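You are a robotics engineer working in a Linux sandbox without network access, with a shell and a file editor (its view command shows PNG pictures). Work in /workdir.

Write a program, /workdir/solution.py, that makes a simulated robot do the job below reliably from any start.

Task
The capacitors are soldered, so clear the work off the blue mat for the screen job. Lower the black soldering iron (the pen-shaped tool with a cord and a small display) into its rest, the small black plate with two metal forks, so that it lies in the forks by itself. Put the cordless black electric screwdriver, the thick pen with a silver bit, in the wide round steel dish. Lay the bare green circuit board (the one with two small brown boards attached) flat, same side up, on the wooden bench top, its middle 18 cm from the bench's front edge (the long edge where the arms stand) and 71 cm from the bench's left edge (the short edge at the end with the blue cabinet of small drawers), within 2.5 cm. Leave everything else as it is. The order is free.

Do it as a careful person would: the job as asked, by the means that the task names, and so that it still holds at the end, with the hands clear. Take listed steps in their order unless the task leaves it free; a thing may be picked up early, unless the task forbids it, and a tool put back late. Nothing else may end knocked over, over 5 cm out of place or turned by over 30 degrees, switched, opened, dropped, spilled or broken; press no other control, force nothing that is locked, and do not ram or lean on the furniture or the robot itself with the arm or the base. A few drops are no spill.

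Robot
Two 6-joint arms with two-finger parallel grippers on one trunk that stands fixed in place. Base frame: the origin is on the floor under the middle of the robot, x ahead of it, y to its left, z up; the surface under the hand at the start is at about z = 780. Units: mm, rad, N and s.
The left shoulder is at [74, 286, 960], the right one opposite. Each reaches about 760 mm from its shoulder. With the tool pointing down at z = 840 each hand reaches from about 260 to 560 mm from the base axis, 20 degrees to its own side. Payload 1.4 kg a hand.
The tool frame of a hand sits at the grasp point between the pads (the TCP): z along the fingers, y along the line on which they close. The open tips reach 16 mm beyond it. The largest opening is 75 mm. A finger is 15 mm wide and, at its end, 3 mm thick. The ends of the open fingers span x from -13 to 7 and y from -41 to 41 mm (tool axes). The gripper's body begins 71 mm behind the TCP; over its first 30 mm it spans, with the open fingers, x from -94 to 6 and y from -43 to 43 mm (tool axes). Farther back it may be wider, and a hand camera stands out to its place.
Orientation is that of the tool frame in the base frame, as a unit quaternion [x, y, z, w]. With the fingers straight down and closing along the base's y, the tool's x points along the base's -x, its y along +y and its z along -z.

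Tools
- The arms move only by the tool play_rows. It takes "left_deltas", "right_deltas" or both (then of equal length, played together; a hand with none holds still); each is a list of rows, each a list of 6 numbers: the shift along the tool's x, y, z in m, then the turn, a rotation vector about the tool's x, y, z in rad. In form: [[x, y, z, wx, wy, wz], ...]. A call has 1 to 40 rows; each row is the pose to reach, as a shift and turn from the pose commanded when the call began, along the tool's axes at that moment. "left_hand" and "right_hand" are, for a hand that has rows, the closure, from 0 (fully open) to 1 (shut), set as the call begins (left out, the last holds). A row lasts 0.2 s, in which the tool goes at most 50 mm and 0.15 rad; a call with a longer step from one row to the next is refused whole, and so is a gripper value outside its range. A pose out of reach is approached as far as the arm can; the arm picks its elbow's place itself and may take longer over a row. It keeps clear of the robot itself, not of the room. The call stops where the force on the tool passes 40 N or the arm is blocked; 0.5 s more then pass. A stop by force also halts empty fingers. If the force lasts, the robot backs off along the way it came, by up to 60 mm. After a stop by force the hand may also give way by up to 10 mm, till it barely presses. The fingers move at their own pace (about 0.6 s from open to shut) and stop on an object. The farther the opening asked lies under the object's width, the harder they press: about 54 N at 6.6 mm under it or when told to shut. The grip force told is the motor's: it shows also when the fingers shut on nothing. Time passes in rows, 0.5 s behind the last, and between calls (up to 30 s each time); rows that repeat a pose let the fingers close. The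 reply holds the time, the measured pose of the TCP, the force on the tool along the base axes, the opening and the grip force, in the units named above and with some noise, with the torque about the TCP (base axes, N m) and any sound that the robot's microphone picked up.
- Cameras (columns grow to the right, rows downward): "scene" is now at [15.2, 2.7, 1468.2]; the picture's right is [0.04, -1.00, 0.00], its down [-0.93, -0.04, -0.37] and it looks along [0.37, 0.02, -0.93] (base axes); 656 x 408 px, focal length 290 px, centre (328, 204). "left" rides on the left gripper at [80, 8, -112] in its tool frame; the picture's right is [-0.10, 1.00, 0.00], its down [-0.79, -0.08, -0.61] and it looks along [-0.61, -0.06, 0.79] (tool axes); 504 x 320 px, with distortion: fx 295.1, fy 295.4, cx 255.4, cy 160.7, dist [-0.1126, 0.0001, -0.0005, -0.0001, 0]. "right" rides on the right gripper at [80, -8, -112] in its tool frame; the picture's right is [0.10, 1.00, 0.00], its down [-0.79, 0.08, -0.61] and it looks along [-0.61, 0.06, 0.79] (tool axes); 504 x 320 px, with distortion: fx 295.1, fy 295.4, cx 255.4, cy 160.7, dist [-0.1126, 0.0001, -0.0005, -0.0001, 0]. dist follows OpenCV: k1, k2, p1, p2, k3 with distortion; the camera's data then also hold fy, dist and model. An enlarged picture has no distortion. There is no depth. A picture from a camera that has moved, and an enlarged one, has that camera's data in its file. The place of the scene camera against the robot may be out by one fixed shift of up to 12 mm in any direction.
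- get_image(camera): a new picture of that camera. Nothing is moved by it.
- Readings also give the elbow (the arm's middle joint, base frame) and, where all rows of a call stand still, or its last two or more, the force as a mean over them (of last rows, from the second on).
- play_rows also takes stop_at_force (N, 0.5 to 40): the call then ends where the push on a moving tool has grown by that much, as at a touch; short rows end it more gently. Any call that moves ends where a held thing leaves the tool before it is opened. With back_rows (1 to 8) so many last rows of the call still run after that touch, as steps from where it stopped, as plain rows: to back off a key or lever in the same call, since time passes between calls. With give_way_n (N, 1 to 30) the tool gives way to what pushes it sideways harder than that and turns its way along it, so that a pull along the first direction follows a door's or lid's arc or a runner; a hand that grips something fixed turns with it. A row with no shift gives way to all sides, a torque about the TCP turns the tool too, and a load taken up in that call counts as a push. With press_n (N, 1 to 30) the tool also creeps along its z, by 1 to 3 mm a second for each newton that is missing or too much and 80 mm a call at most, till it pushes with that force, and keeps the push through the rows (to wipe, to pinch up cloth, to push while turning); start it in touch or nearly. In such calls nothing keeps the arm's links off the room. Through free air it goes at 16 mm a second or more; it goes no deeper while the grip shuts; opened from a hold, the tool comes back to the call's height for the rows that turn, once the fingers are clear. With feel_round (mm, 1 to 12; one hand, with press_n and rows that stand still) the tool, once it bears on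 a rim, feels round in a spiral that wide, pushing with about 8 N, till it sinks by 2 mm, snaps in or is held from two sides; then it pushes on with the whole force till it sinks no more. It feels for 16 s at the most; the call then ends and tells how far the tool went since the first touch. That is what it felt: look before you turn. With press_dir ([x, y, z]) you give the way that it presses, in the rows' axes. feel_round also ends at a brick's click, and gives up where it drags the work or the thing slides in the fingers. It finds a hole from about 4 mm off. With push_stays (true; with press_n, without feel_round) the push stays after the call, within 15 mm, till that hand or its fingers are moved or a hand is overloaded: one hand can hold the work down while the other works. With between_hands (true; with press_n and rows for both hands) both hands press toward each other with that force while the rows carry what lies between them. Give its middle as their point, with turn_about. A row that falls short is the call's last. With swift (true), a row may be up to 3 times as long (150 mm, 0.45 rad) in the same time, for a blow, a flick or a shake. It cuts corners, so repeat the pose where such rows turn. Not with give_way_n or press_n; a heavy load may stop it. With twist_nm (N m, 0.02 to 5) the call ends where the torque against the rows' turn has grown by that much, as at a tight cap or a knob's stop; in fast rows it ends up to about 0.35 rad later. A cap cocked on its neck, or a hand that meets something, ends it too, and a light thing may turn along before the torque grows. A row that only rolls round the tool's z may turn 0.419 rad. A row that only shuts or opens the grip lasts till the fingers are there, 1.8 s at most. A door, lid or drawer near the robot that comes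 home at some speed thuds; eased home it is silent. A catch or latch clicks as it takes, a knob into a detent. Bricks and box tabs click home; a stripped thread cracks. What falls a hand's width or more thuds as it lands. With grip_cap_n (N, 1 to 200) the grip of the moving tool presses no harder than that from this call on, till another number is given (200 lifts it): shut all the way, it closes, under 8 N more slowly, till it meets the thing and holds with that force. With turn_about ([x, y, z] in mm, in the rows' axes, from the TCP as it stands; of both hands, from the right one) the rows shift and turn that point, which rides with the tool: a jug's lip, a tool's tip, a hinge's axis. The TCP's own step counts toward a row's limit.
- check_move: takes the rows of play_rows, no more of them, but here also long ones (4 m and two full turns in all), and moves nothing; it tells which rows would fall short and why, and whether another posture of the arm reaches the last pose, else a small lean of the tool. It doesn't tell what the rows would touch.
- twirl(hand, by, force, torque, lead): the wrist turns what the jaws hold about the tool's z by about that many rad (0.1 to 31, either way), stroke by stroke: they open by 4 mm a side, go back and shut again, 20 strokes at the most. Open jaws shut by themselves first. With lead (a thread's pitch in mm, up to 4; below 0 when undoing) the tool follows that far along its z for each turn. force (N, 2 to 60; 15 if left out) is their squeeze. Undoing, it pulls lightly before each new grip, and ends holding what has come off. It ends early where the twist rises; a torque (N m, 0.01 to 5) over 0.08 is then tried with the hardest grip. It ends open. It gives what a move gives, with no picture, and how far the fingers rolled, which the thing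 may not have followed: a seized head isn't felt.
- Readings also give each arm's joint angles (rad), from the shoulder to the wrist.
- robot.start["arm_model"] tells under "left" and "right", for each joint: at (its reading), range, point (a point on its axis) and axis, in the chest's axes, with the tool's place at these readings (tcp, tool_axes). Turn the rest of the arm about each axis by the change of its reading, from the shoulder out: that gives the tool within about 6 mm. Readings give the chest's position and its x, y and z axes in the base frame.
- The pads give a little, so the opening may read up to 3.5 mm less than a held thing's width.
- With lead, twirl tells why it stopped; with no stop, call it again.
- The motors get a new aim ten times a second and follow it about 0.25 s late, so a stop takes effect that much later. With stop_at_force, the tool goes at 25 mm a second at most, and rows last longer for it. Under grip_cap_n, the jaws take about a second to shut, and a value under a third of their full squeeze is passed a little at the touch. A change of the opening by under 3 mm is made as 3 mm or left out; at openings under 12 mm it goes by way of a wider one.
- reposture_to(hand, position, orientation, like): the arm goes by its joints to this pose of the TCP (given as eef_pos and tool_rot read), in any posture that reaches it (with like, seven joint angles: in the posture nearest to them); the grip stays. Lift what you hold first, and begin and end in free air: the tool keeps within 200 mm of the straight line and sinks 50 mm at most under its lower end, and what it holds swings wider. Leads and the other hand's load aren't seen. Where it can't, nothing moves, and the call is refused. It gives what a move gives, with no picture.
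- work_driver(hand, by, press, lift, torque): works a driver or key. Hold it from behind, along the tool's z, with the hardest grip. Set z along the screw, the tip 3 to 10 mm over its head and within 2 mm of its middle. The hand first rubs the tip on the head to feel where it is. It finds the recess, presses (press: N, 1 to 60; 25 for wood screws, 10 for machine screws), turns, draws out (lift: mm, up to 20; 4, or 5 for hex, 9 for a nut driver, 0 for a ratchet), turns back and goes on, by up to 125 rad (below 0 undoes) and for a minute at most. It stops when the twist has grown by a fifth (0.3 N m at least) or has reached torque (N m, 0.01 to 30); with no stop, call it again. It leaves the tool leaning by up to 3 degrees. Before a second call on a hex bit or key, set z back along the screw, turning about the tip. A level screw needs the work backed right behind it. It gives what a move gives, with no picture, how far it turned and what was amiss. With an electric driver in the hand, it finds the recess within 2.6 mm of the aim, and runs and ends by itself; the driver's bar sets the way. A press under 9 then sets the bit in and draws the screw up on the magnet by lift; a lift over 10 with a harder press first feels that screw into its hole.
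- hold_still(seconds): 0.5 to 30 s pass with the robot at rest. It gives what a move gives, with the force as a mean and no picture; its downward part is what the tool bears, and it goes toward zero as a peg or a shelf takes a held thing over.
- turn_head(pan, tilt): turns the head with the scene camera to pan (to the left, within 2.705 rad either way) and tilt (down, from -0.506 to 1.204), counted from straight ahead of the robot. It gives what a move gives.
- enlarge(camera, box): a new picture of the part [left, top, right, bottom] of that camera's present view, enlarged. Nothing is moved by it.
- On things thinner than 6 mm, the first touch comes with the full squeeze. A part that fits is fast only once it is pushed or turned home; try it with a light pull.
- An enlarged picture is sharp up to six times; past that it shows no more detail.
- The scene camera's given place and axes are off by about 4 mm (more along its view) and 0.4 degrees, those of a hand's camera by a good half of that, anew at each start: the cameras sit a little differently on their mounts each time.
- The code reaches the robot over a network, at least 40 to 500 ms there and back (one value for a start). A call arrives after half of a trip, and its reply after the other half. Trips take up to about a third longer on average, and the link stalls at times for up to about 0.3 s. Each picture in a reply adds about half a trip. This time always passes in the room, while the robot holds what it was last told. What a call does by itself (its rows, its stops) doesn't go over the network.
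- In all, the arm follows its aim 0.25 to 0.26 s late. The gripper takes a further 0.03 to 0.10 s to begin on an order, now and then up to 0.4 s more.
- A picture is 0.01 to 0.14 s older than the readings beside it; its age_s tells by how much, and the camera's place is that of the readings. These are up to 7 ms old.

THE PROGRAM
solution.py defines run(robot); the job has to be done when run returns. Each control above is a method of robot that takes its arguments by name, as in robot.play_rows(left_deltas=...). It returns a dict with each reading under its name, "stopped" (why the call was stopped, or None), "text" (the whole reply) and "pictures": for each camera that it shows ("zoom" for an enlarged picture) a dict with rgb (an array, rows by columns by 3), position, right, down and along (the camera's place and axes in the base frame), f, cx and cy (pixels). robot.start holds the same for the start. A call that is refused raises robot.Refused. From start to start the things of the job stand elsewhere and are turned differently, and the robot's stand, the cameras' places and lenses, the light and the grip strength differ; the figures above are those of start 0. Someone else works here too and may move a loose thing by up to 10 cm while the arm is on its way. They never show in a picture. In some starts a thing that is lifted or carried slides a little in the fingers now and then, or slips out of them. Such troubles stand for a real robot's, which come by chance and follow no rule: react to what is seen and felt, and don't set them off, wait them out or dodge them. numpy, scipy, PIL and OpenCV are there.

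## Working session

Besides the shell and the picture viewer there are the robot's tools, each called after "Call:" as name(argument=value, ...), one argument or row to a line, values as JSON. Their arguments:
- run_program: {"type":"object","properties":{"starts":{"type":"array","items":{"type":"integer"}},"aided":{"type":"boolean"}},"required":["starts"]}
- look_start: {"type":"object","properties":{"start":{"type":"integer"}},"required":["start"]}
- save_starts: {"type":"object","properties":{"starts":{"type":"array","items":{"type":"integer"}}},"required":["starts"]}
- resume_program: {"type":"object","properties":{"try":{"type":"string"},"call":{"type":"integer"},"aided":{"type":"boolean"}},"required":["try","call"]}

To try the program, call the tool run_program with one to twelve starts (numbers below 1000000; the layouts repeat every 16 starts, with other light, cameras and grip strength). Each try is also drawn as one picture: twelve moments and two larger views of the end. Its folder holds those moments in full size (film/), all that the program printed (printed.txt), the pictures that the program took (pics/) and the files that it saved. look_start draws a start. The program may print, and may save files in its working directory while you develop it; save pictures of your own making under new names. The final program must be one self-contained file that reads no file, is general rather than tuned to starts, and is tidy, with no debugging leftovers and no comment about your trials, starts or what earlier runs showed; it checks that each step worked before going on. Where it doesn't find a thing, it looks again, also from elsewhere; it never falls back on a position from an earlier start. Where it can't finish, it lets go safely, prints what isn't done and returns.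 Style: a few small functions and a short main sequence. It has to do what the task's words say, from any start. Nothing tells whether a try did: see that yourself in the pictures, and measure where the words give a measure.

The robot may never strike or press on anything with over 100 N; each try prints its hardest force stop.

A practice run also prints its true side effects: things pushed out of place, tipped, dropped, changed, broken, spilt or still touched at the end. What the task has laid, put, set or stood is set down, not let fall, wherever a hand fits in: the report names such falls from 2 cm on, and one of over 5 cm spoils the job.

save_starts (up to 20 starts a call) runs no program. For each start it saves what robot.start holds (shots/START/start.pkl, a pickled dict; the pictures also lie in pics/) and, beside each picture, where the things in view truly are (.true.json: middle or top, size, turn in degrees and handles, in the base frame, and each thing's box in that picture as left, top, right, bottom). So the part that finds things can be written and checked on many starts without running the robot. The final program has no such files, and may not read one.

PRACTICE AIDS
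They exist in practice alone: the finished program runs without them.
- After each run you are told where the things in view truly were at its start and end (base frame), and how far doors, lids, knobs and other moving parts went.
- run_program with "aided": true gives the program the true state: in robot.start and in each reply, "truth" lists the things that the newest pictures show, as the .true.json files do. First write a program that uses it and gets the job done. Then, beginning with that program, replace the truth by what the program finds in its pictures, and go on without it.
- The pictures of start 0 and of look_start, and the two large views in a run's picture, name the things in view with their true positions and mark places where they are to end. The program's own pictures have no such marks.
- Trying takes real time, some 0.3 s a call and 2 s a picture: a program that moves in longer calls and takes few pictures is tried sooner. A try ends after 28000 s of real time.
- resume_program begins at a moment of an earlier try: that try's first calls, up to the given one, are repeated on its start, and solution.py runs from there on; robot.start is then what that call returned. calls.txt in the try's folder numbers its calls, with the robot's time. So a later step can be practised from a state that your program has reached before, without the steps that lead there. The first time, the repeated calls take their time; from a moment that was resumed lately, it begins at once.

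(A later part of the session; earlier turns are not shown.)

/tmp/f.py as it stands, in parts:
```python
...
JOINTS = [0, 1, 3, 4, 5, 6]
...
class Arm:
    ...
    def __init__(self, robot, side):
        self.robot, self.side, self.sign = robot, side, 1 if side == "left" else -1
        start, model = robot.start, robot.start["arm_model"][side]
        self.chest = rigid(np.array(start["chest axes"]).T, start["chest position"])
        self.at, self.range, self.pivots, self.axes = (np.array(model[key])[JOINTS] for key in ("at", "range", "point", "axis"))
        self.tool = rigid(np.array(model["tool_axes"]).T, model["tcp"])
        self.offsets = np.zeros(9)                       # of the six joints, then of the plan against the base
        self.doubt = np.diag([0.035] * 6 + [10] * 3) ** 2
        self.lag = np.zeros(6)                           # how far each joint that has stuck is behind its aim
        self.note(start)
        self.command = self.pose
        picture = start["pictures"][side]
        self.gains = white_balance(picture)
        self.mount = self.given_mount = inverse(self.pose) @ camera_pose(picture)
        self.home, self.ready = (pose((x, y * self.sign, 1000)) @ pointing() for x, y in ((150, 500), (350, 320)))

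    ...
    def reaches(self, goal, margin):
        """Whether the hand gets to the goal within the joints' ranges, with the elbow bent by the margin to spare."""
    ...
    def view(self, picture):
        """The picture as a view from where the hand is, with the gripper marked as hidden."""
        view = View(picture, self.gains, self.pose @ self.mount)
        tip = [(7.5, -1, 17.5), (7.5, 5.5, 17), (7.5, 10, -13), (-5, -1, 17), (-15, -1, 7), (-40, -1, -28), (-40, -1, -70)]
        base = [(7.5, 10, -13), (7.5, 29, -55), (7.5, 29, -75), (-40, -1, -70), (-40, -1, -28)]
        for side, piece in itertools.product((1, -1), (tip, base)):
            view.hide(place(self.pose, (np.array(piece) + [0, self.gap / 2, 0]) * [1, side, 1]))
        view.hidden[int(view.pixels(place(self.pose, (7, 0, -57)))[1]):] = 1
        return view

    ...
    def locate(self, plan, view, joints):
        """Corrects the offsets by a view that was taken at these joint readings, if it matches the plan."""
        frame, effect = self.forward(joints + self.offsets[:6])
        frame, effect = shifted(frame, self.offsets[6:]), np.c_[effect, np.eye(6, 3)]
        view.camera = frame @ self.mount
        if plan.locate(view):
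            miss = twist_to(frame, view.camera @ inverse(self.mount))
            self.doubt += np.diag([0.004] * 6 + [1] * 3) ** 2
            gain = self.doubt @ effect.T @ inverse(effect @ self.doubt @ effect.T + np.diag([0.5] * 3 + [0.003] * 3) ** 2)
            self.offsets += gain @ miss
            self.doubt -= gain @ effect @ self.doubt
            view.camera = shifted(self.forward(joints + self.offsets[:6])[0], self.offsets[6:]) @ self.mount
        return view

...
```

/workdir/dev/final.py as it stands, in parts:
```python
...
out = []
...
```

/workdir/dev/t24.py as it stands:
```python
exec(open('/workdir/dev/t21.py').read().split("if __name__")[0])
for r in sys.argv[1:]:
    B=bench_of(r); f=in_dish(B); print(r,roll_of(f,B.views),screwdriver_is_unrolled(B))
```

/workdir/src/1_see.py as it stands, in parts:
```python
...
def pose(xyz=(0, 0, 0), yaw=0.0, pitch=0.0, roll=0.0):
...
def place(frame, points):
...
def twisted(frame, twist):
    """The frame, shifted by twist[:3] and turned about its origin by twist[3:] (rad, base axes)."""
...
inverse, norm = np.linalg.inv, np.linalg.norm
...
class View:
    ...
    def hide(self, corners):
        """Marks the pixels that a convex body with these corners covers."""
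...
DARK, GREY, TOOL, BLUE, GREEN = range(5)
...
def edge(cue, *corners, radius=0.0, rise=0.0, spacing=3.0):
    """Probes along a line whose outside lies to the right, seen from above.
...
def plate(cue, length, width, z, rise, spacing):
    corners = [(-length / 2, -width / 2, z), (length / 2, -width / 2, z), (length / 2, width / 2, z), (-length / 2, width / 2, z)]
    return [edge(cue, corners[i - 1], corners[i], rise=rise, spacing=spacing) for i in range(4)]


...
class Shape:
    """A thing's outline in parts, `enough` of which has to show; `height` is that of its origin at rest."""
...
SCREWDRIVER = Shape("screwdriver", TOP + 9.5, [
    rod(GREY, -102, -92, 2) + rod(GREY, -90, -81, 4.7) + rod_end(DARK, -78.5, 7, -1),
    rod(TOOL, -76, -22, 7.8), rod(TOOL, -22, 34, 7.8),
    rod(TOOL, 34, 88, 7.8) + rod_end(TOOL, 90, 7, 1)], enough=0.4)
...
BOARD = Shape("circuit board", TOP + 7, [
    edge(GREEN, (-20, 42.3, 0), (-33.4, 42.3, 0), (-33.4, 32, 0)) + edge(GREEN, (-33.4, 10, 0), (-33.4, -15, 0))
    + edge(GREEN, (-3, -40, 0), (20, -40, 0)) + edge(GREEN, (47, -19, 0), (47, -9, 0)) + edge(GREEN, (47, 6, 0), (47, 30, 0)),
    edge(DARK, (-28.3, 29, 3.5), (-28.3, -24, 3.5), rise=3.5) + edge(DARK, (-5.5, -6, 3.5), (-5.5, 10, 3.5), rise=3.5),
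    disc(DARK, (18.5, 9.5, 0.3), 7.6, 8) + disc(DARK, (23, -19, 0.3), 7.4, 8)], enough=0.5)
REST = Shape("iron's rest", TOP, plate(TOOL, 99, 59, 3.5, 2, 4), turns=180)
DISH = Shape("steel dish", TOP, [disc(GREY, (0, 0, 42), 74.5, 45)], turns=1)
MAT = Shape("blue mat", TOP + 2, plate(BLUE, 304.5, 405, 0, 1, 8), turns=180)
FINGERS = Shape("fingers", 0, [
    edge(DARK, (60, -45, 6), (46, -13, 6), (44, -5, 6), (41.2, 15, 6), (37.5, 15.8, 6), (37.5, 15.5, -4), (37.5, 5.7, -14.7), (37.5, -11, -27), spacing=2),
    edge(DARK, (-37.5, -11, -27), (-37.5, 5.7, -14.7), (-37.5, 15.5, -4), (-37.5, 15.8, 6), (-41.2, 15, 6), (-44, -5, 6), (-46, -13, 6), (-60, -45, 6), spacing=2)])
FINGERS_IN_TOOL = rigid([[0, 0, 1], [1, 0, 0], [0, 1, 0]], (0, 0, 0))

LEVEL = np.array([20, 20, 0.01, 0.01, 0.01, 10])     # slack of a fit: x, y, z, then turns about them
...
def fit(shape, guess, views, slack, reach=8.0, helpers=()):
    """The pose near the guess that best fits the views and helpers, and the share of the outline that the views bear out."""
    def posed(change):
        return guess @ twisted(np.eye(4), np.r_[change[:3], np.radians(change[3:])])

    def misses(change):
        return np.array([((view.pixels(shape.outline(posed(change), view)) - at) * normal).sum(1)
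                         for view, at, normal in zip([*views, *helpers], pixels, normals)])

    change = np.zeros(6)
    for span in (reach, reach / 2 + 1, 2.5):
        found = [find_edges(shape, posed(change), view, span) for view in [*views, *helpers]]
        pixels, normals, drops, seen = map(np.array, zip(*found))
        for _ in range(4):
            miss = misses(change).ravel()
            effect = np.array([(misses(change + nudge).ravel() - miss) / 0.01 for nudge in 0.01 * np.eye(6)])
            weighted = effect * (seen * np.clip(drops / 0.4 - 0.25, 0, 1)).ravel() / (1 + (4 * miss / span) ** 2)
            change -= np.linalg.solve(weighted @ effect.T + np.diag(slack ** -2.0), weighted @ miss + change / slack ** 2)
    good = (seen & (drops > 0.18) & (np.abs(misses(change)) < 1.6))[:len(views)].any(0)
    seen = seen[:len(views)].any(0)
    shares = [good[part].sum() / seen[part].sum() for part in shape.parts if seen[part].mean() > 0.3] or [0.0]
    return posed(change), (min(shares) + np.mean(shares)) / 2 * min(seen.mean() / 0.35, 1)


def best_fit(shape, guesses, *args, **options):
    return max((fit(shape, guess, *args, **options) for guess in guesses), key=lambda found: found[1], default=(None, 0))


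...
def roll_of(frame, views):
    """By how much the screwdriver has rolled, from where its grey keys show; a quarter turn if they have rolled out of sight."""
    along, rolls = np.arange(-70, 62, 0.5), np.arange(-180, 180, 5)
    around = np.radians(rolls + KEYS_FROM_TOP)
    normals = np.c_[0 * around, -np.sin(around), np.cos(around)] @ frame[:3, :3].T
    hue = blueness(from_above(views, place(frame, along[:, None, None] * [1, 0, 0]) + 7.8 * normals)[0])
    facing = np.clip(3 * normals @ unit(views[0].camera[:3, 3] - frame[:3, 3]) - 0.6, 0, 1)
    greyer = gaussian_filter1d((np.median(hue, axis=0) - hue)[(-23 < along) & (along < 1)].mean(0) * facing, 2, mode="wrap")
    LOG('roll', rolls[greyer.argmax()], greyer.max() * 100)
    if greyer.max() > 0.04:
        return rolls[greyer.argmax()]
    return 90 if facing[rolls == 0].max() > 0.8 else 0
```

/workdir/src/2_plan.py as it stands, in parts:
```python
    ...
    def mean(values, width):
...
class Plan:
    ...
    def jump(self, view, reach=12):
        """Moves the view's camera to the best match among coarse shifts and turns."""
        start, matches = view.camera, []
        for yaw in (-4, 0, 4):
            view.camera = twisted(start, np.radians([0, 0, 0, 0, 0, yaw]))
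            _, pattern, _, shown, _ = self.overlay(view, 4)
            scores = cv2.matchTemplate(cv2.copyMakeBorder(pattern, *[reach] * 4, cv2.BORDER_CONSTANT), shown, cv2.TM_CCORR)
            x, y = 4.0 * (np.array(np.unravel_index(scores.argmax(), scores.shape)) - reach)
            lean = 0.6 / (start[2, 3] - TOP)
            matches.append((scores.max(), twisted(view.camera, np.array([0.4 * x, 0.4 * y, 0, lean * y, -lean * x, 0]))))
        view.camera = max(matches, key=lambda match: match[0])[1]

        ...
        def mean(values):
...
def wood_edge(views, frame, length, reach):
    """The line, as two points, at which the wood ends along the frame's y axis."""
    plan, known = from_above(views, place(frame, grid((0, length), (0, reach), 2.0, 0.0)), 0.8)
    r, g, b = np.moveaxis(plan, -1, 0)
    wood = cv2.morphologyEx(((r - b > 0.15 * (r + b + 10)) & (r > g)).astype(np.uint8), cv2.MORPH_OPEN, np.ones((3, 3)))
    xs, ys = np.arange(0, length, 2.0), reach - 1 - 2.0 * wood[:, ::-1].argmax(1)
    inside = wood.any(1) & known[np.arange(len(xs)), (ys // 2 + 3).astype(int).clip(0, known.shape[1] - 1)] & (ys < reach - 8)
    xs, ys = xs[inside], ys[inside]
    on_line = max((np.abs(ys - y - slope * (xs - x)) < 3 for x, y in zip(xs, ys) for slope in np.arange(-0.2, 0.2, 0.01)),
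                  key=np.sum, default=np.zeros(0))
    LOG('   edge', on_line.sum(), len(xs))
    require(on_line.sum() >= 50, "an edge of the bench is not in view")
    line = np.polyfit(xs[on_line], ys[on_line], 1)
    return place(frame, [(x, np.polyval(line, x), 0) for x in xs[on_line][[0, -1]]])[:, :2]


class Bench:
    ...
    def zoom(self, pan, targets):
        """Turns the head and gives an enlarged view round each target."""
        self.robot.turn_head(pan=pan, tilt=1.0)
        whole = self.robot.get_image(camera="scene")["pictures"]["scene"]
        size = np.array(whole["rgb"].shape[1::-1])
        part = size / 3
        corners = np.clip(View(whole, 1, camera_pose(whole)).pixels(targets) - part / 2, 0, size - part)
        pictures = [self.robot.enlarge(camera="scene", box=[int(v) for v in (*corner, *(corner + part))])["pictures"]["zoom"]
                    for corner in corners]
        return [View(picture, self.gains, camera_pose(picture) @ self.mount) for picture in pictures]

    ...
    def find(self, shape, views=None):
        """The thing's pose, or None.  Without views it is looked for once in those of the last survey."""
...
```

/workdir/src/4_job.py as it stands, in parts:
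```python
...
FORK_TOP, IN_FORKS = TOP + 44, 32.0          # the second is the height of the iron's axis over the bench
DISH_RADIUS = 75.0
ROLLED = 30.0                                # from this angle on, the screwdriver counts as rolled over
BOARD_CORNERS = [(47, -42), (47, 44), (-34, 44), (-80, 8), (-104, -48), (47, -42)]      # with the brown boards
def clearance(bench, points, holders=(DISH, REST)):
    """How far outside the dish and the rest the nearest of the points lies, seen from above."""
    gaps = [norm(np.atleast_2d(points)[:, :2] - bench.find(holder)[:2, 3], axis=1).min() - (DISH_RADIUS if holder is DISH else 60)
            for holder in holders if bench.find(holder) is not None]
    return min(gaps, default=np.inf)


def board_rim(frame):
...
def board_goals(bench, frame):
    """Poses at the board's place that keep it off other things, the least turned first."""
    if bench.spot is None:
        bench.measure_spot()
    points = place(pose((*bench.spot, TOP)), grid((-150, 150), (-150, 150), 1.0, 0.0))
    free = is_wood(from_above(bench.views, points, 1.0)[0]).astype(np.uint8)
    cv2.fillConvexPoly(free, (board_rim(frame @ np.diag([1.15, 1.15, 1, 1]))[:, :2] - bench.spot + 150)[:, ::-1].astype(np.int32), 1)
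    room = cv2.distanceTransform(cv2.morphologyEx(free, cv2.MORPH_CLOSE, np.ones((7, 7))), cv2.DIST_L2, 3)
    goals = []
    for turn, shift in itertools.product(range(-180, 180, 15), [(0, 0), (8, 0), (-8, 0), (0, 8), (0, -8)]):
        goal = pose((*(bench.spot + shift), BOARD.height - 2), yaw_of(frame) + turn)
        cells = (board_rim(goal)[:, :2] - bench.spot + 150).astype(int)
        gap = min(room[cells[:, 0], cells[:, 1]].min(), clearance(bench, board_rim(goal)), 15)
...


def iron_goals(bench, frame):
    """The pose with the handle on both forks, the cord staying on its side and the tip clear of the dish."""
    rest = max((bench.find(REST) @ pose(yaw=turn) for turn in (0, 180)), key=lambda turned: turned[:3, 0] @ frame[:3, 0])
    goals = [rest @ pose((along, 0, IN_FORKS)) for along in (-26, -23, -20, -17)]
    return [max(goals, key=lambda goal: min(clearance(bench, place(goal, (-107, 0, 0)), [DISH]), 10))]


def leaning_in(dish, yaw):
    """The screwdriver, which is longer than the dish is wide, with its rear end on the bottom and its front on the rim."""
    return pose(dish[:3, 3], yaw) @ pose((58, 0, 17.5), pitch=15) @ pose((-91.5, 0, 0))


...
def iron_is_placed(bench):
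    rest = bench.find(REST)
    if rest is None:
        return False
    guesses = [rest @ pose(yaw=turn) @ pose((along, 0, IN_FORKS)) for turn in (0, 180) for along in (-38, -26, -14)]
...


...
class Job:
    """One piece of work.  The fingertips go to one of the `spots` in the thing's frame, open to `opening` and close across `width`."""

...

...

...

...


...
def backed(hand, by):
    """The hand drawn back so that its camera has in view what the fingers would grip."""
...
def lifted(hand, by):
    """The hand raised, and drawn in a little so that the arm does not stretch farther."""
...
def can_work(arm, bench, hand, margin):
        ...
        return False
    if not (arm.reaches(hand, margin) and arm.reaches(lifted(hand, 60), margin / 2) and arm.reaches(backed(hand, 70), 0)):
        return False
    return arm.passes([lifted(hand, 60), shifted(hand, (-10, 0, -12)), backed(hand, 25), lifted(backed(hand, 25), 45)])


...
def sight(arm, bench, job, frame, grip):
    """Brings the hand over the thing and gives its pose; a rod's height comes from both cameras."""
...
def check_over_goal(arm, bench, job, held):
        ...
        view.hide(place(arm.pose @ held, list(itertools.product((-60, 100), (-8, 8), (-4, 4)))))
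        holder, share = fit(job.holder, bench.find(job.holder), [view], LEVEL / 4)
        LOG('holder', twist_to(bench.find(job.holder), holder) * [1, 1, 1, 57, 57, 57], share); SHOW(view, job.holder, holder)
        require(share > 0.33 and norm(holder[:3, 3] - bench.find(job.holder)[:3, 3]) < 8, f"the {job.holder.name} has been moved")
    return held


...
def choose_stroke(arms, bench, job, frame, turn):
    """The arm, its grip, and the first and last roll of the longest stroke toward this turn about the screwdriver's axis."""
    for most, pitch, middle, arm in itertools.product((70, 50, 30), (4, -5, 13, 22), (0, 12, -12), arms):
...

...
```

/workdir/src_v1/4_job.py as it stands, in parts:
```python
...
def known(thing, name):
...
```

```bash
cd /workdir && cp -r src src_v5 && python3 - <<'EOF'
def sub(p,*pairs):
    s=open(p).read()
    for a,b in pairs:
        assert s.count(a)==1,(p,a,s.count(a))
        s=s.replace(a,b)
    open(p,'w').write(s)
sub('src/1_see.py',
('''    corners = [(-length / 2, -width / 2, z), (length / 2, -width / 2, z), (length / 2, width / 2, z), (-length / 2, width / 2, z)]
''','''    corners = [(x * length / 2, y * width / 2, z) for x, y in ((-1, -1), (1, -1), (1, 1), (-1, 1))]
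'''),
('''    edge(GREEN, (-20, 42.3, 0), (-33.4, 42.3, 0), (-33.4, 32, 0)) + edge(GREEN, (-33.4, 10, 0), (-33.4, -15, 0))
    + edge(GREEN, (-3, -40, 0), (20, -40, 0)) + edge(GREEN, (47, -19, 0), (47, -9, 0)) + edge(GREEN, (47, 6, 0), (47, 30, 0)),
''','''    edge(GREEN, (-20, 42.3, 0), (-33.4, 42.3, 0), (-33.4, 32, 0)) + edge(GREEN, (-33.4, 10, 0), (-33.4, -15, 0))
    + edge(GREEN, (-3, -40, 0), (20, -40, 0))
    + edge(GREEN, (47, -19, 0), (47, -9, 0)) + edge(GREEN, (47, 6, 0), (47, 30, 0)),
'''),
('''FINGERS = Shape("fingers", 0, [
    edge(DARK, (60, -45, 6), (46, -13, 6), (44, -5, 6), (41.2, 15, 6), (37.5, 15.8, 6), (37.5, 15.5, -4), (37.5, 5.7, -14.7), (37.5, -11, -27), spacing=2),
    edge(DARK, (-37.5, -11, -27), (-37.5, 5.7, -14.7), (-37.5, 15.5, -4), (-37.5, 15.8, 6), (-41.2, 15, 6), (-44, -5, 6), (-46, -13, 6), (-60, -45, 6), spacing=2)])
''','''FINGER = np.array([(60, -45, 6), (46, -13, 6), (44, -5, 6), (41.2, 15, 6),
                   (37.5, 15.8, 6), (37.5, 15.5, -4), (37.5, 5.7, -14.7), (37.5, -11, -27)])
FINGERS = Shape("fingers", 0, [edge(DARK, *FINGER, spacing=2), edge(DARK, *FINGER[::-1] * [-1, 1, 1], spacing=2)])
'''),
('''    """The pose near the guess that best fits the views and helpers, and the share of the outline that the views bear out."""''',
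 '''    """The pose near the guess that fits the views and helpers best, and the share of outline that the views show."""'''),
('''            change -= np.linalg.solve(weighted @ effect.T + np.diag(slack ** -2.0), weighted @ miss + change / slack ** 2)
''','''            stiffness = weighted @ effect.T + np.diag(slack ** -2.0)
            change -= np.linalg.solve(stiffness, weighted @ miss + change / slack ** 2)
'''),
('''    return max((fit(shape, guess, *args, **options) for guess in guesses), key=lambda found: found[1], default=(None, 0))
''','''    fits = [fit(shape, guess, *args, **options) for guess in guesses]
    return max(fits, key=lambda found: found[1], default=(None, 0))
'''),
('''    """By how much the screwdriver has rolled, from where its grey keys show; a quarter turn if they have rolled out of sight."""''',
 '''    """By how much the screwdriver has rolled, from where its grey keys show; 90 if they have rolled out of sight."""'''),
('''    greyer = gaussian_filter1d((np.median(hue, axis=0) - hue)[(-23 < along) & (along < 1)].mean(0) * facing, 2, mode="wrap")
''','''    greyer = np.median(hue, axis=0) - hue[(-23 < along) & (along < 1)].mean(0)
    greyer = gaussian_filter1d(greyer * facing, 2, mode="wrap")
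'''))
sub('src/2_plan.py',
('''            scores = cv2.matchTemplate(cv2.copyMakeBorder(pattern, *[reach] * 4, cv2.BORDER_CONSTANT), shown, cv2.TM_CCORR)
''','''            padded = cv2.copyMakeBorder(pattern, *[reach] * 4, cv2.BORDER_CONSTANT)
            scores = cv2.matchTemplate(padded, shown, cv2.TM_CCORR)
'''),
('''            matches.append((scores.max(), twisted(view.camera, np.array([0.4 * x, 0.4 * y, 0, lean * y, -lean * x, 0]))))
''','''            twist = np.array([0.4 * x, 0.4 * y, 0, lean * y, -lean * x, 0])
            matches.append((scores.max(), twisted(view.camera, twist)))
'''),
('''    inside = wood.any(1) & known[np.arange(len(xs)), (ys // 2 + 3).astype(int).clip(0, known.shape[1] - 1)] & (ys < reach - 8)
''','''    beyond = (ys // 2 + 3).astype(int).clip(0, known.shape[1] - 1)
    inside = wood.any(1) & known[np.arange(len(xs)), beyond] & (ys < reach - 8)
'''),
('''    on_line = max((np.abs(ys - y - slope * (xs - x)) < 3 for x, y in zip(xs, ys) for slope in np.arange(-0.2, 0.2, 0.01)),
                  key=np.sum, default=np.zeros(0))
''','''    lines = itertools.product(zip(xs, ys), np.arange(-0.2, 0.2, 0.01))
    on_line = max((np.abs(ys - y - slope * (xs - x)) < 3 for (x, y), slope in lines), key=np.sum, default=np.zeros(0))
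'''),
('''        pictures = [self.robot.enlarge(camera="scene", box=[int(v) for v in (*corner, *(corner + part))])["pictures"]["zoom"]
                    for corner in corners]
''','''        boxes = np.c_[corners, corners + part].astype(int).tolist()
        pictures = [self.robot.enlarge(camera="scene", box=box)["pictures"]["zoom"] for box in boxes]
'''))
sub('src/3_arm.py',
('''        self.at, self.range, self.pivots, self.axes = (np.array(model[key])[JOINTS] for key in ("at", "range", "point", "axis"))
''','''        self.at, self.range, self.pivots, self.axes = (np.array(model[key])[JOINTS]
                                                       for key in ("at", "range", "point", "axis"))
'''),
('''        tip = [(7.5, -1, 17.5), (7.5, 5.5, 17), (7.5, 10, -13), (-5, -1, 17), (-15, -1, 7), (-40, -1, -28), (-40, -1, -70)]
        base = [(7.5, 10, -13), (7.5, 29, -55), (7.5, 29, -75), (-40, -1, -70), (-40, -1, -28)]
        for side, piece in itertools.product((1, -1), (tip, base)):
            view.hide(place(self.pose, (np.array(piece) + [0, self.gap / 2, 0]) * [1, side, 1]))
''','''        shared = [(7.5, 10, -13), (-40, -1, -28), (-40, -1, -70)]
        tip, base = [(7.5, -1, 17.5), (7.5, 5.5, 17), (-5, -1, 17), (-15, -1, 7)], [(7.5, 29, -55), (7.5, 29, -75)]
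        for side, piece in itertools.product((1, -1), (tip, base)):
            view.hide(place(self.pose, (np.array(shared + piece) + [0, self.gap / 2, 0]) * [1, side, 1]))
'''),
('''            gain = self.doubt @ effect.T @ inverse(effect @ self.doubt @ effect.T + np.diag([0.5] * 3 + [0.003] * 3) ** 2)
''','''            noise = np.diag([0.5] * 3 + [0.003] * 3) ** 2
            gain = self.doubt @ effect.T @ inverse(effect @ self.doubt @ effect.T + noise)
'''))
sub('src/4_job.py',
('''DISH_RADIUS = 75.0
''','''RADIUS = {DISH: 75.0, REST: 60.0}
'''),
('''    gaps = [norm(np.atleast_2d(points)[:, :2] - bench.find(holder)[:2, 3], axis=1).min() - (DISH_RADIUS if holder is DISH else 60)
''','''    gaps = [norm(np.atleast_2d(points)[:, :2] - bench.find(holder)[:2, 3], axis=1).min() - RADIUS[holder]
'''),
('''    cv2.fillConvexPoly(free, (board_rim(frame @ np.diag([1.15, 1.15, 1, 1]))[:, :2] - bench.spot + 150)[:, ::-1].astype(np.int32), 1)
''','''    covered = board_rim(frame @ np.diag([1.15, 1.15, 1, 1]))[:, :2] - bench.spot + 150
    cv2.fillConvexPoly(free, covered[:, ::-1].astype(np.int32), 1)
'''),
('''    rest = max((bench.find(REST) @ pose(yaw=turn) for turn in (0, 180)), key=lambda turned: turned[:3, 0] @ frame[:3, 0])
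''','''    rest = bench.find(REST)
    rest = rest @ pose(yaw=0 if rest[:3, 0] @ frame[:3, 0] > 0 else 180)
'''),
('''    """The screwdriver, which is longer than the dish is wide, with its rear end on the bottom and its front on the rim."""''',
 '''    """The screwdriver is longer than the dish is wide: its rear end lies on the bottom and its front on the rim."""'''),
('''    """One piece of work.  The fingertips go to one of the `spots` in the thing's frame, open to `opening` and close across `width`."""''',
 '''    """One piece of work on a thing.

    The fingertips go to one of the `spots` in the thing's frame, open to `opening` and close across `width`.
    """'''),
('''    if not (arm.reaches(hand, margin) and arm.reaches(lifted(hand, 60), margin / 2) and arm.reaches(backed(hand, 70), 0)):
''','''    if not all(map(arm.reaches, (hand, lifted(hand, 60), backed(hand, 70)), (margin, margin / 2, 0))):
'''),
('''        holder, share = fit(job.holder, bench.find(job.holder), [view], LEVEL / 4)
''','''        surveyed = bench.find(job.holder)
        holder, share = fit(job.holder, surveyed, [view], LEVEL / 4)
'''),
('''norm(holder[:3, 3] - bench.find(job.holder)[:3, 3]) < 8''','''norm(holder[:3, 3] - surveyed[:3, 3]) < 8'''),
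('''    """The arm, its grip, and the first and last roll of the longest stroke toward this turn about the screwdriver's axis."""''',
 '''    """The arm, its grip, and the first and last roll of the longest stroke toward a turn about the rod's axis."""'''))
EOF
python3 dev/final.py /tmp/f.py; awk 'length>120{print FNR": "$0}' /tmp/f.py; python3 - <<'EOF'
import glob,numpy as np
def load(d):
    g={'LOG':lambda *a:None,'SHOW':lambda *a:None}
    for f in sorted(glob.glob(d+'/*.py')): exec(open(f).read(),g)
    return g
a,b=load('/workdir/src'),load('/workdir/src_v5')
for n in 'IRON SCREWDRIVER BOARD REST DISH MAT FINGERS'.split():
    print(n,np.allclose(a[n].points,b[n].points),np.allclose(a[n].tangent,b[n].tangent))
EOF
python3 dev/t24.py runs/013_start4 runs/015_start{33,38,7} runs/016_start45; sed -n '/^# -* where the things go/,$p' /tmp/f.py
```

```text
1042 lines; longest 120
IRON True True
SCREWDRIVER True True
BOARD True True
REST True True
DISH True True
MAT True True
FINGERS True True
runs/013_start4 0 True
runs/015_start33 90 False
runs/015_start38 -25 True
runs/015_start7 90 False
runs/016_start45 -35 False
# ---------------------------------------------------------------- where the things go

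FORK_TOP, IN_FORKS = TOP + 44, 32.0          # the second is the height of the iron's axis over the bench
RADIUS = {DISH: 75.0, REST: 60.0}
ROLLED = 30.0                                # from this angle on, the screwdriver counts as rolled over
BOARD_CORNERS = [(47, -42), (47, 44), (-34, 44), (-80, 8), (-104, -48), (47, -42)]      # with the brown boards


def clearance(bench, points, holders=(DISH, REST)):
    """How far outside the dish and the rest the nearest of the points lies, seen from above."""
    gaps = [norm(np.atleast_2d(points)[:, :2] - bench.find(holder)[:2, 3], axis=1).min() - RADIUS[holder]
            for holder in holders if bench.find(holder) is not None]
    return min(gaps, default=np.inf)


def board_rim(frame):
    return place(frame, np.array(edge(GREEN, *[(x, y, 0) for x, y in BOARD_CORNERS], spacing=8))[:, :3])


def board_goals(bench, frame):
    """Poses at the board's place that keep it off other things, the least turned first."""
    if bench.spot is None:
        bench.measure_spot()
    points = place(pose((*bench.spot, TOP)), grid((-150, 150), (-150, 150), 1.0, 0.0))
    free = is_wood(from_above(bench.views, points, 1.0)[0]).astype(np.uint8)
    covered = board_rim(frame @ np.diag([1.15, 1.15, 1, 1]))[:, :2] - bench.spot + 150
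    cv2.fillConvexPoly(free, covered[:, ::-1].astype(np.int32), 1)
    room = cv2.distanceTransform(cv2.morphologyEx(free, cv2.MORPH_CLOSE, np.ones((7, 7))), cv2.DIST_L2, 3)
    goals = []
    for turn, shift in itertools.product(range(-180, 180, 15), [(0, 0), (8, 0), (-8, 0), (0, 8), (0, -8)]):
        goal = pose((*(bench.spot + shift), BOARD.height - 2), yaw_of(frame) + turn)
        cells = (board_rim(goal)[:, :2] - bench.spot + 150).astype(int)
        gap = min(room[cells[:, 0], cells[:, 1]].min(), clearance(bench, board_rim(goal)), 15)
        if gap > 2:
            goals.append((abs(turn) / 30 + norm(shift) / 2 - gap, goal))
    return [goal for _, goal in sorted(goals, key=lambda entry: entry[0])]


def iron_goals(bench, frame):
    """The pose with the handle on both forks, the cord staying on its side and the tip clear of the dish."""
    rest = bench.find(REST)
    rest = rest @ pose(yaw=0 if rest[:3, 0] @ frame[:3, 0] > 0 else 180)
    goals = [rest @ pose((along, 0, IN_FORKS)) for along in (-26, -23, -20, -17)]
    return [max(goals, key=lambda goal: min(clearance(bench, place(goal, (-107, 0, 0)), [DISH]), 10))]


def leaning_in(dish, yaw):
    """The screwdriver is longer than the dish is wide: its rear end lies on the bottom and its front on the rim."""
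    return pose(dish[:3, 3], yaw) @ pose((58, 0, 17.5), pitch=15) @ pose((-91.5, 0, 0))


def screwdriver_goals(bench, frame):
    """Poses in the dish whose overhanging bit is clear of the rest and the iron, the least turned first."""
    goals = [leaning_in(bench.find(DISH), yaw_of(frame) + turn) for turn in sorted(range(-180, 180, 15), key=abs)]
    return [goal for goal in goals if clearance(bench, place(goal, (-109, 0, 0)), [REST]) > 10]


# ---------------------------------------------------------------- whether they are there

def board_is_placed(bench):
    frame = bench.find(BOARD)
    return frame is not None and bench.spot is not None and norm(frame[:2, 3] - bench.spot) < 14


def iron_is_placed(bench):
    rest = bench.find(REST)
    if rest is None:
        return False
    guesses = [rest @ pose(yaw=turn) @ pose((along, 0, IN_FORKS)) for turn in (0, 180) for along in (-38, -26, -14)]
    frame, share = best_fit(IRON, guesses, bench.views, LEVEL)
    forks = place(inverse(frame) @ rest, [(-36, 0, 0), (36, 0, 0)])
    return share > 0.38 and np.abs(forks[:, 1]).max() < 7 and -35 < forks[:, 0].min() < 12


def in_dish(bench):
    """The screwdriver's pose, if it lies in the dish, else None."""
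    dish = bench.find(DISH)
    if dish is None:
        return None
    shifts = [pose((along, aside, 0)) for along in (-14, -7, 0, 7) for aside in range(-24, 25, 4)]
    guesses = [leaning_in(dish, yaw) @ shift for yaw in range(0, 360, 3) for shift in shifts]
    frame, share = best_fit(SCREWDRIVER, bluest(guesses, bench.views), bench.views, LEVEL, 7)
    return frame if share > 0.38 and clearance(bench, place(frame, (86, 0, 0)), [DISH]) < 0 else None


def screwdriver_is_placed(bench):
    return in_dish(bench) is not None


def screwdriver_is_unrolled(bench):
    frame = in_dish(bench)
    return frame is None or abs(roll_of(frame, bench.views)) < ROLLED


# ---------------------------------------------------------------- picking and placing

TRIES = 9


class Job:
    """One piece of work on a thing.

    The fingertips go to one of the `spots` in the thing's frame, open to `opening` and close across `width`.
    """

    def __init__(self, title, work, is_done, shape, spots, width, opening, goals=None, holder=None):
        self.title, self.work, self.is_done, self.shape = title, work, is_done, shape
        self.width, self.opening, self.goals, self.holder = width, opening, goals, holder
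        self.spots = itertools.cycle(spots)
        self.spot, self.round = next(self.spots), shape is not BOARD
        self.tries, self.under_way = 0, False

    def hold(self, turn, pitch, roll):
        """The hand's pose in the thing's frame."""
        fingertip = pose(self.spot, turn + (0 if self.round else 90)) @ pose((-5, 0, 0))
        return fingertip @ pointing(0, pitch, roll) @ inverse(pose(FINGERTIP))

    def is_held(self, arm):
        return self.width - 5 < arm.gap < self.width + 4

    def is_due(self, bench):
        """A thing that was taken but not set down is taken again, even if it has fallen onto its place."""
        return self.tries < TRIES and (self.under_way or not self.is_done(bench))


def look_for(arms, bench, shape):
    """The thing's pose from the survey or, failing that, from the hands' cameras over the bench."""
    for x, arm in itertools.product((430, 300), arms):
        if bench.find(shape) is None:
            arm.go(pose((x, 120 * arm.sign, TOP + 200)) @ pointing(-25 * arm.sign, 25))
            arm.grip(FULL_OPENING)
            bench.find(shape, [arm.look_at(bench.plan)])
            arm.park()
    require(bench.find(shape) is not None, f"the {shape.name} was not found")
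    return bench.find(shape)


def backed(hand, by):
    """The hand drawn back so that its camera has in view what the fingers would grip."""
    return hand @ pose((0.25 * max(by - 25, 0), 0, -by))


def lifted(hand, by):
    """The hand raised, and drawn in a little so that the arm does not stretch farther."""
    return shifted(hand, (*(-0.25 * by * unit(hand[:2, 3])), by))


def can_work(arm, bench, hand, margin):
    """Whether the arm reaches the pose and the air above it, with its camera clear of the things on the bench."""
    camera = (hand @ arm.mount)[:3, 3]
    if camera[2] < TOP + 52 or np.hypot(max(clearance(bench, camera), 0), max(camera[2] - FORK_TOP, 0)) < 30:
        return False
    if not all(map(arm.reaches, (hand, lifted(hand, 60), backed(hand, 70)), (margin, margin / 2, 0))):
        return False
    return arm.passes([lifted(hand, 60), shifted(hand, (-10, 0, -12)), backed(hand, 25), lifted(backed(hand, 25), 45)])


def choose_grip(arms, bench, job, frame):
    """The arm and the most upright grip with which the thing can be both taken and put down, and where it goes."""
    goals = job.goals(bench, frame)
    require(goals, "its place is not free")
    rolls = (0, 8, -8, 16, -16, 24, -24) if job.round else (0,)
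    grips = sorted(itertools.product((0, 180), range(4, 47, 3), rolls),
                   key=lambda grip: abs(grip[1] - 10) + 2 * abs(grip[2]) + 30 * (job.round and not grip[0]))
    for margin, (turn, pitch, roll), arm in itertools.product((0.36, 0.16), grips, arms):
        if can_work(arm, bench, frame @ job.hold(turn, pitch, roll), margin):
            for goal in goals:
                if can_work(arm, bench, goal @ job.hold(turn, pitch, 0), margin):
                    return arm, (turn, pitch, roll), goal
    raise Trouble("no hand reaches it")


def refit(job, frame, view):
    """The thing's pose as the hand's camera sees it; a rod keeps its height and its place along its axis."""
    frame, share = fit(job.shape, frame, [view], LEVEL * [0.02 if job.round else 1, 1, 1, 1, 1, 1], 7)
    require(share > job.shape.enough, "it is not where it was seen")
    return frame


def sight(arm, bench, job, frame, grip):
    """Brings the hand over the thing and gives its pose; a rod's height comes from both cameras."""
    arm.go(backed(frame @ job.hold(*grip), 85))
    arm.grip(job.opening)
    view = arm.look_at(bench.plan)
    if job.round:
        guesses = [propped(frame, bench.views[0].camera, lifts) for lifts in itertools.product((0, 18, 36), repeat=2)]
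        frame, _ = best_fit(job.shape, guesses, [view], RAISED, helpers=bench.views)
    return refit(job, frame, view)


def take(arm, bench, job, frame, grip):
    """Closes the fingers on the thing, after a last look from just above it."""
    for by in (55, 38, 27):
        arm.step(backed(frame @ job.hold(*grip), by))
    hand = refit(job, frame, arm.look_at(bench.plan)) @ job.hold(*grip)
    arm.move(backed(hand, 22))
    left = arm.creep(hand)
    if left > 4.5:
        job.spot = next(job.spots)
        raise Trouble("the fingers met something on their way down")
    arm.step(arm.pose)
    arm.grip(0)
    require(job.is_held(arm), "it is not between the fingers")


def way_over(bench, job, start, goal):
    """The thing's poses on the way to above its goal, no higher than the things in between call for."""
    rims = [board_rim(twisted(start, part * twist_to(start, goal))) for part in np.linspace(0, 1, 9)]
    height = TOP + 38 if not job.round and clearance(bench, np.vstack(rims)) > 12 else FORK_TOP + 27
    return [lifted(start, 18), lifted(start, max(height - start[2, 3], 22)), pose((*goal[:2, 3], height), yaw_of(goal))]


def check_over_goal(arm, bench, job, held):
    """Makes sure that the dish or rest is still below; gives the thing's pose in the tool frame as it is now."""
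    view = arm.look_at(bench.plan)
    slack = np.array([1, 0.01, 1, 0.01, 1, 0.01] if job.round else [0.01, 1, 1, 1, 0.01, 0.01])
    frame, share = fit(job.shape, arm.pose @ held, [view], slack)
    if share > 0.6:
        held = inverse(arm.pose) @ frame
    if job.holder:
        view.hide(place(arm.pose @ held, list(itertools.product((-60, 100), (-8, 8), (-4, 4)))))
        surveyed = bench.find(job.holder)
        holder, share = fit(job.holder, surveyed, [view], LEVEL / 4)
        require(share > 0.33 and norm(holder[:3, 3] - surveyed[:3, 3]) < 8, f"the {job.holder.name} has been moved")
    return held


def deliver(arm, bench, job, held, goal):
    """Lowers the held thing onto its goal or, if that cannot be done, back onto where it came from."""
    source, passed = arm.pose, []
    try:
        for stop in way_over(bench, job, source @ held, goal):
            passed.append(stop @ inverse(held))
            arm.step(passed[-1])
            require(job.is_held(arm), "it has slipped out of the fingers")
        hand = goal @ inverse(check_over_goal(arm, bench, job, held))
        arm.move(shifted(hand, (0, 0, 22)))
        left = arm.creep(shifted(hand, (0, 0, -12)))
        require(job.is_held(arm), "it has slipped out of the fingers")
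        require(3 < left < 24, "it did not come to rest at the height of its place")
    except Trouble:
        for stop in reversed(passed):
            if job.is_held(arm):
                with contextlib.suppress(Trouble):
                    arm.step(stop)
        if job.is_held(arm):
            arm.creep(lifted(source, -30))
        raise


def withdraw(arm, job):
    """Lets go, draws the fingers out and parks the hand."""
    with contextlib.suppress(Trouble):
        arm.step(arm.pose)
    arm.grip(job.opening)
    hand = arm.pose
    for stop in (backed(hand, 7), backed(hand, 25), lifted(backed(hand, 25), 50)):
        with contextlib.suppress(Trouble):
            arm.step(stop)
    with contextlib.suppress(Trouble):
        arm.park()


def transfer(arms, bench, job):
    if job.holder:
        look_for(arms, bench, job.holder)
    frame = look_for(arms, bench, job.shape)
    arm, grip, _ = choose_grip(arms, bench, job, frame)
    try:
        frame = sight(arm, bench, job, frame, grip)
        _, grip, goal = choose_grip([arm], bench, job, frame)
        take(arm, bench, job, frame, grip)
        job.under_way = True
        deliver(arm, bench, job, inverse(job.hold(*grip[:2], 0)), goal)
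        job.under_way = False
    finally:
        withdraw(arm, job)


def choose_stroke(arms, bench, job, frame, turn):
    """The arm, its grip, and the first and last roll of the longest stroke toward a turn about the rod's axis."""
    for most, pitch, middle, arm in itertools.product((70, 50, 30), (4, -5, 13, 22), (0, 12, -12), arms):
        rolls = middle + np.clip(turn, -most, most) * np.array([-0.5, 0.5])
        if all(can_work(arm, bench, frame @ pose(roll=roll) @ job.hold(180, pitch, 0), 0.16) for roll in rolls):
            return arm, (180, pitch, 0), rolls
    raise Trouble("no hand reaches it")


def roll_back(arms, bench, job):
    """Turns the screwdriver toward the right way up, where it lies in the dish."""
    frame = in_dish(bench)
    arm, grip, (first, last) = choose_stroke(arms, bench, job, frame, -roll_of(frame, bench.views))
    try:
        take(arm, bench, job, sight(arm, bench, job, frame, grip) @ pose(roll=first), grip)
        axis = arm.pose @ inverse(job.hold(*grip))
        for part in (0.5, 1):
            arm.step(axis @ pose(roll=part * (last - first)) @ job.hold(*grip))
        arm.creep(shifted(arm.pose, (0, 0, -10)))
    finally:
        withdraw(arm, job)


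# ---------------------------------------------------------------- the main sequence

def list_jobs():
    return [Job("lay the circuit board on the bench", transfer, board_is_placed,
                BOARD, [(-17.4, y, 1) for y in (3, 12, -6)], 22, 37, board_goals),
            Job("lower the soldering iron into its rest", transfer, iron_is_placed,
                IRON, [(x, 0, -8.5) for x in (14, 27, 6)], 15, 28, iron_goals, REST),
            Job("put the screwdriver in the dish", transfer, screwdriver_is_placed,
                SCREWDRIVER, [(x, 0, -6.5) for x in (10, 5, 25)], 16, 28, screwdriver_goals, DISH),
            Job("leave the screwdriver the right way up", roll_back, screwdriver_is_unrolled,
                SCREWDRIVER, [(x, 0, -9) for x in (12, 20)], 16, 32)]


def prepare(robot):
    """Moves the arms out of the scene camera's view, surveys the bench and calibrates both hands."""
    arms, bench = [Arm(robot, "right"), Arm(robot, "left")], Bench(robot)
    first = [(arm.view(robot.start["pictures"][arm.side]), arm.joints) for arm in arms]
    for arm in arms:
        with contextlib.suppress(Trouble):
            arm.park()
        arm.find_fingers()
    bench.survey()
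    for arm, (view, joints) in zip(arms, first):
        arm.locate(bench.plan, view, joints)
    return arms, bench


def attempt(arms, bench, job):
    """Goes at the job once, then surveys the bench to see what has come of it."""
    job.tries += 1
    try:
        job.work(arms, bench, job)
    except Trouble as why:
        print(f"Could not {job.title} yet: {why}.")
    bench.survey()


def run(robot):
    arms, bench = prepare(robot)
    jobs = list_jobs()
    while job := next((job for job in jobs if job.is_due(bench)), None):
        attempt(arms, bench, job)
    for job in jobs:
        if not job.is_done(bench):
            print(f"Not done: {job.title}.")
```

```bash
cd /workdir && python3 dev/final.py && python3 -c "import solution" && rm -rf __pycache__ && grep -nE "LOG|SHOW|truth|open\(|savez|imwrite" solution.py; md5sum solution.py; cp solution.py final_v1.py
```

```text
1042 lines; longest 120
40a0ef21735f7c3be3f771c678736846  solution.py
```

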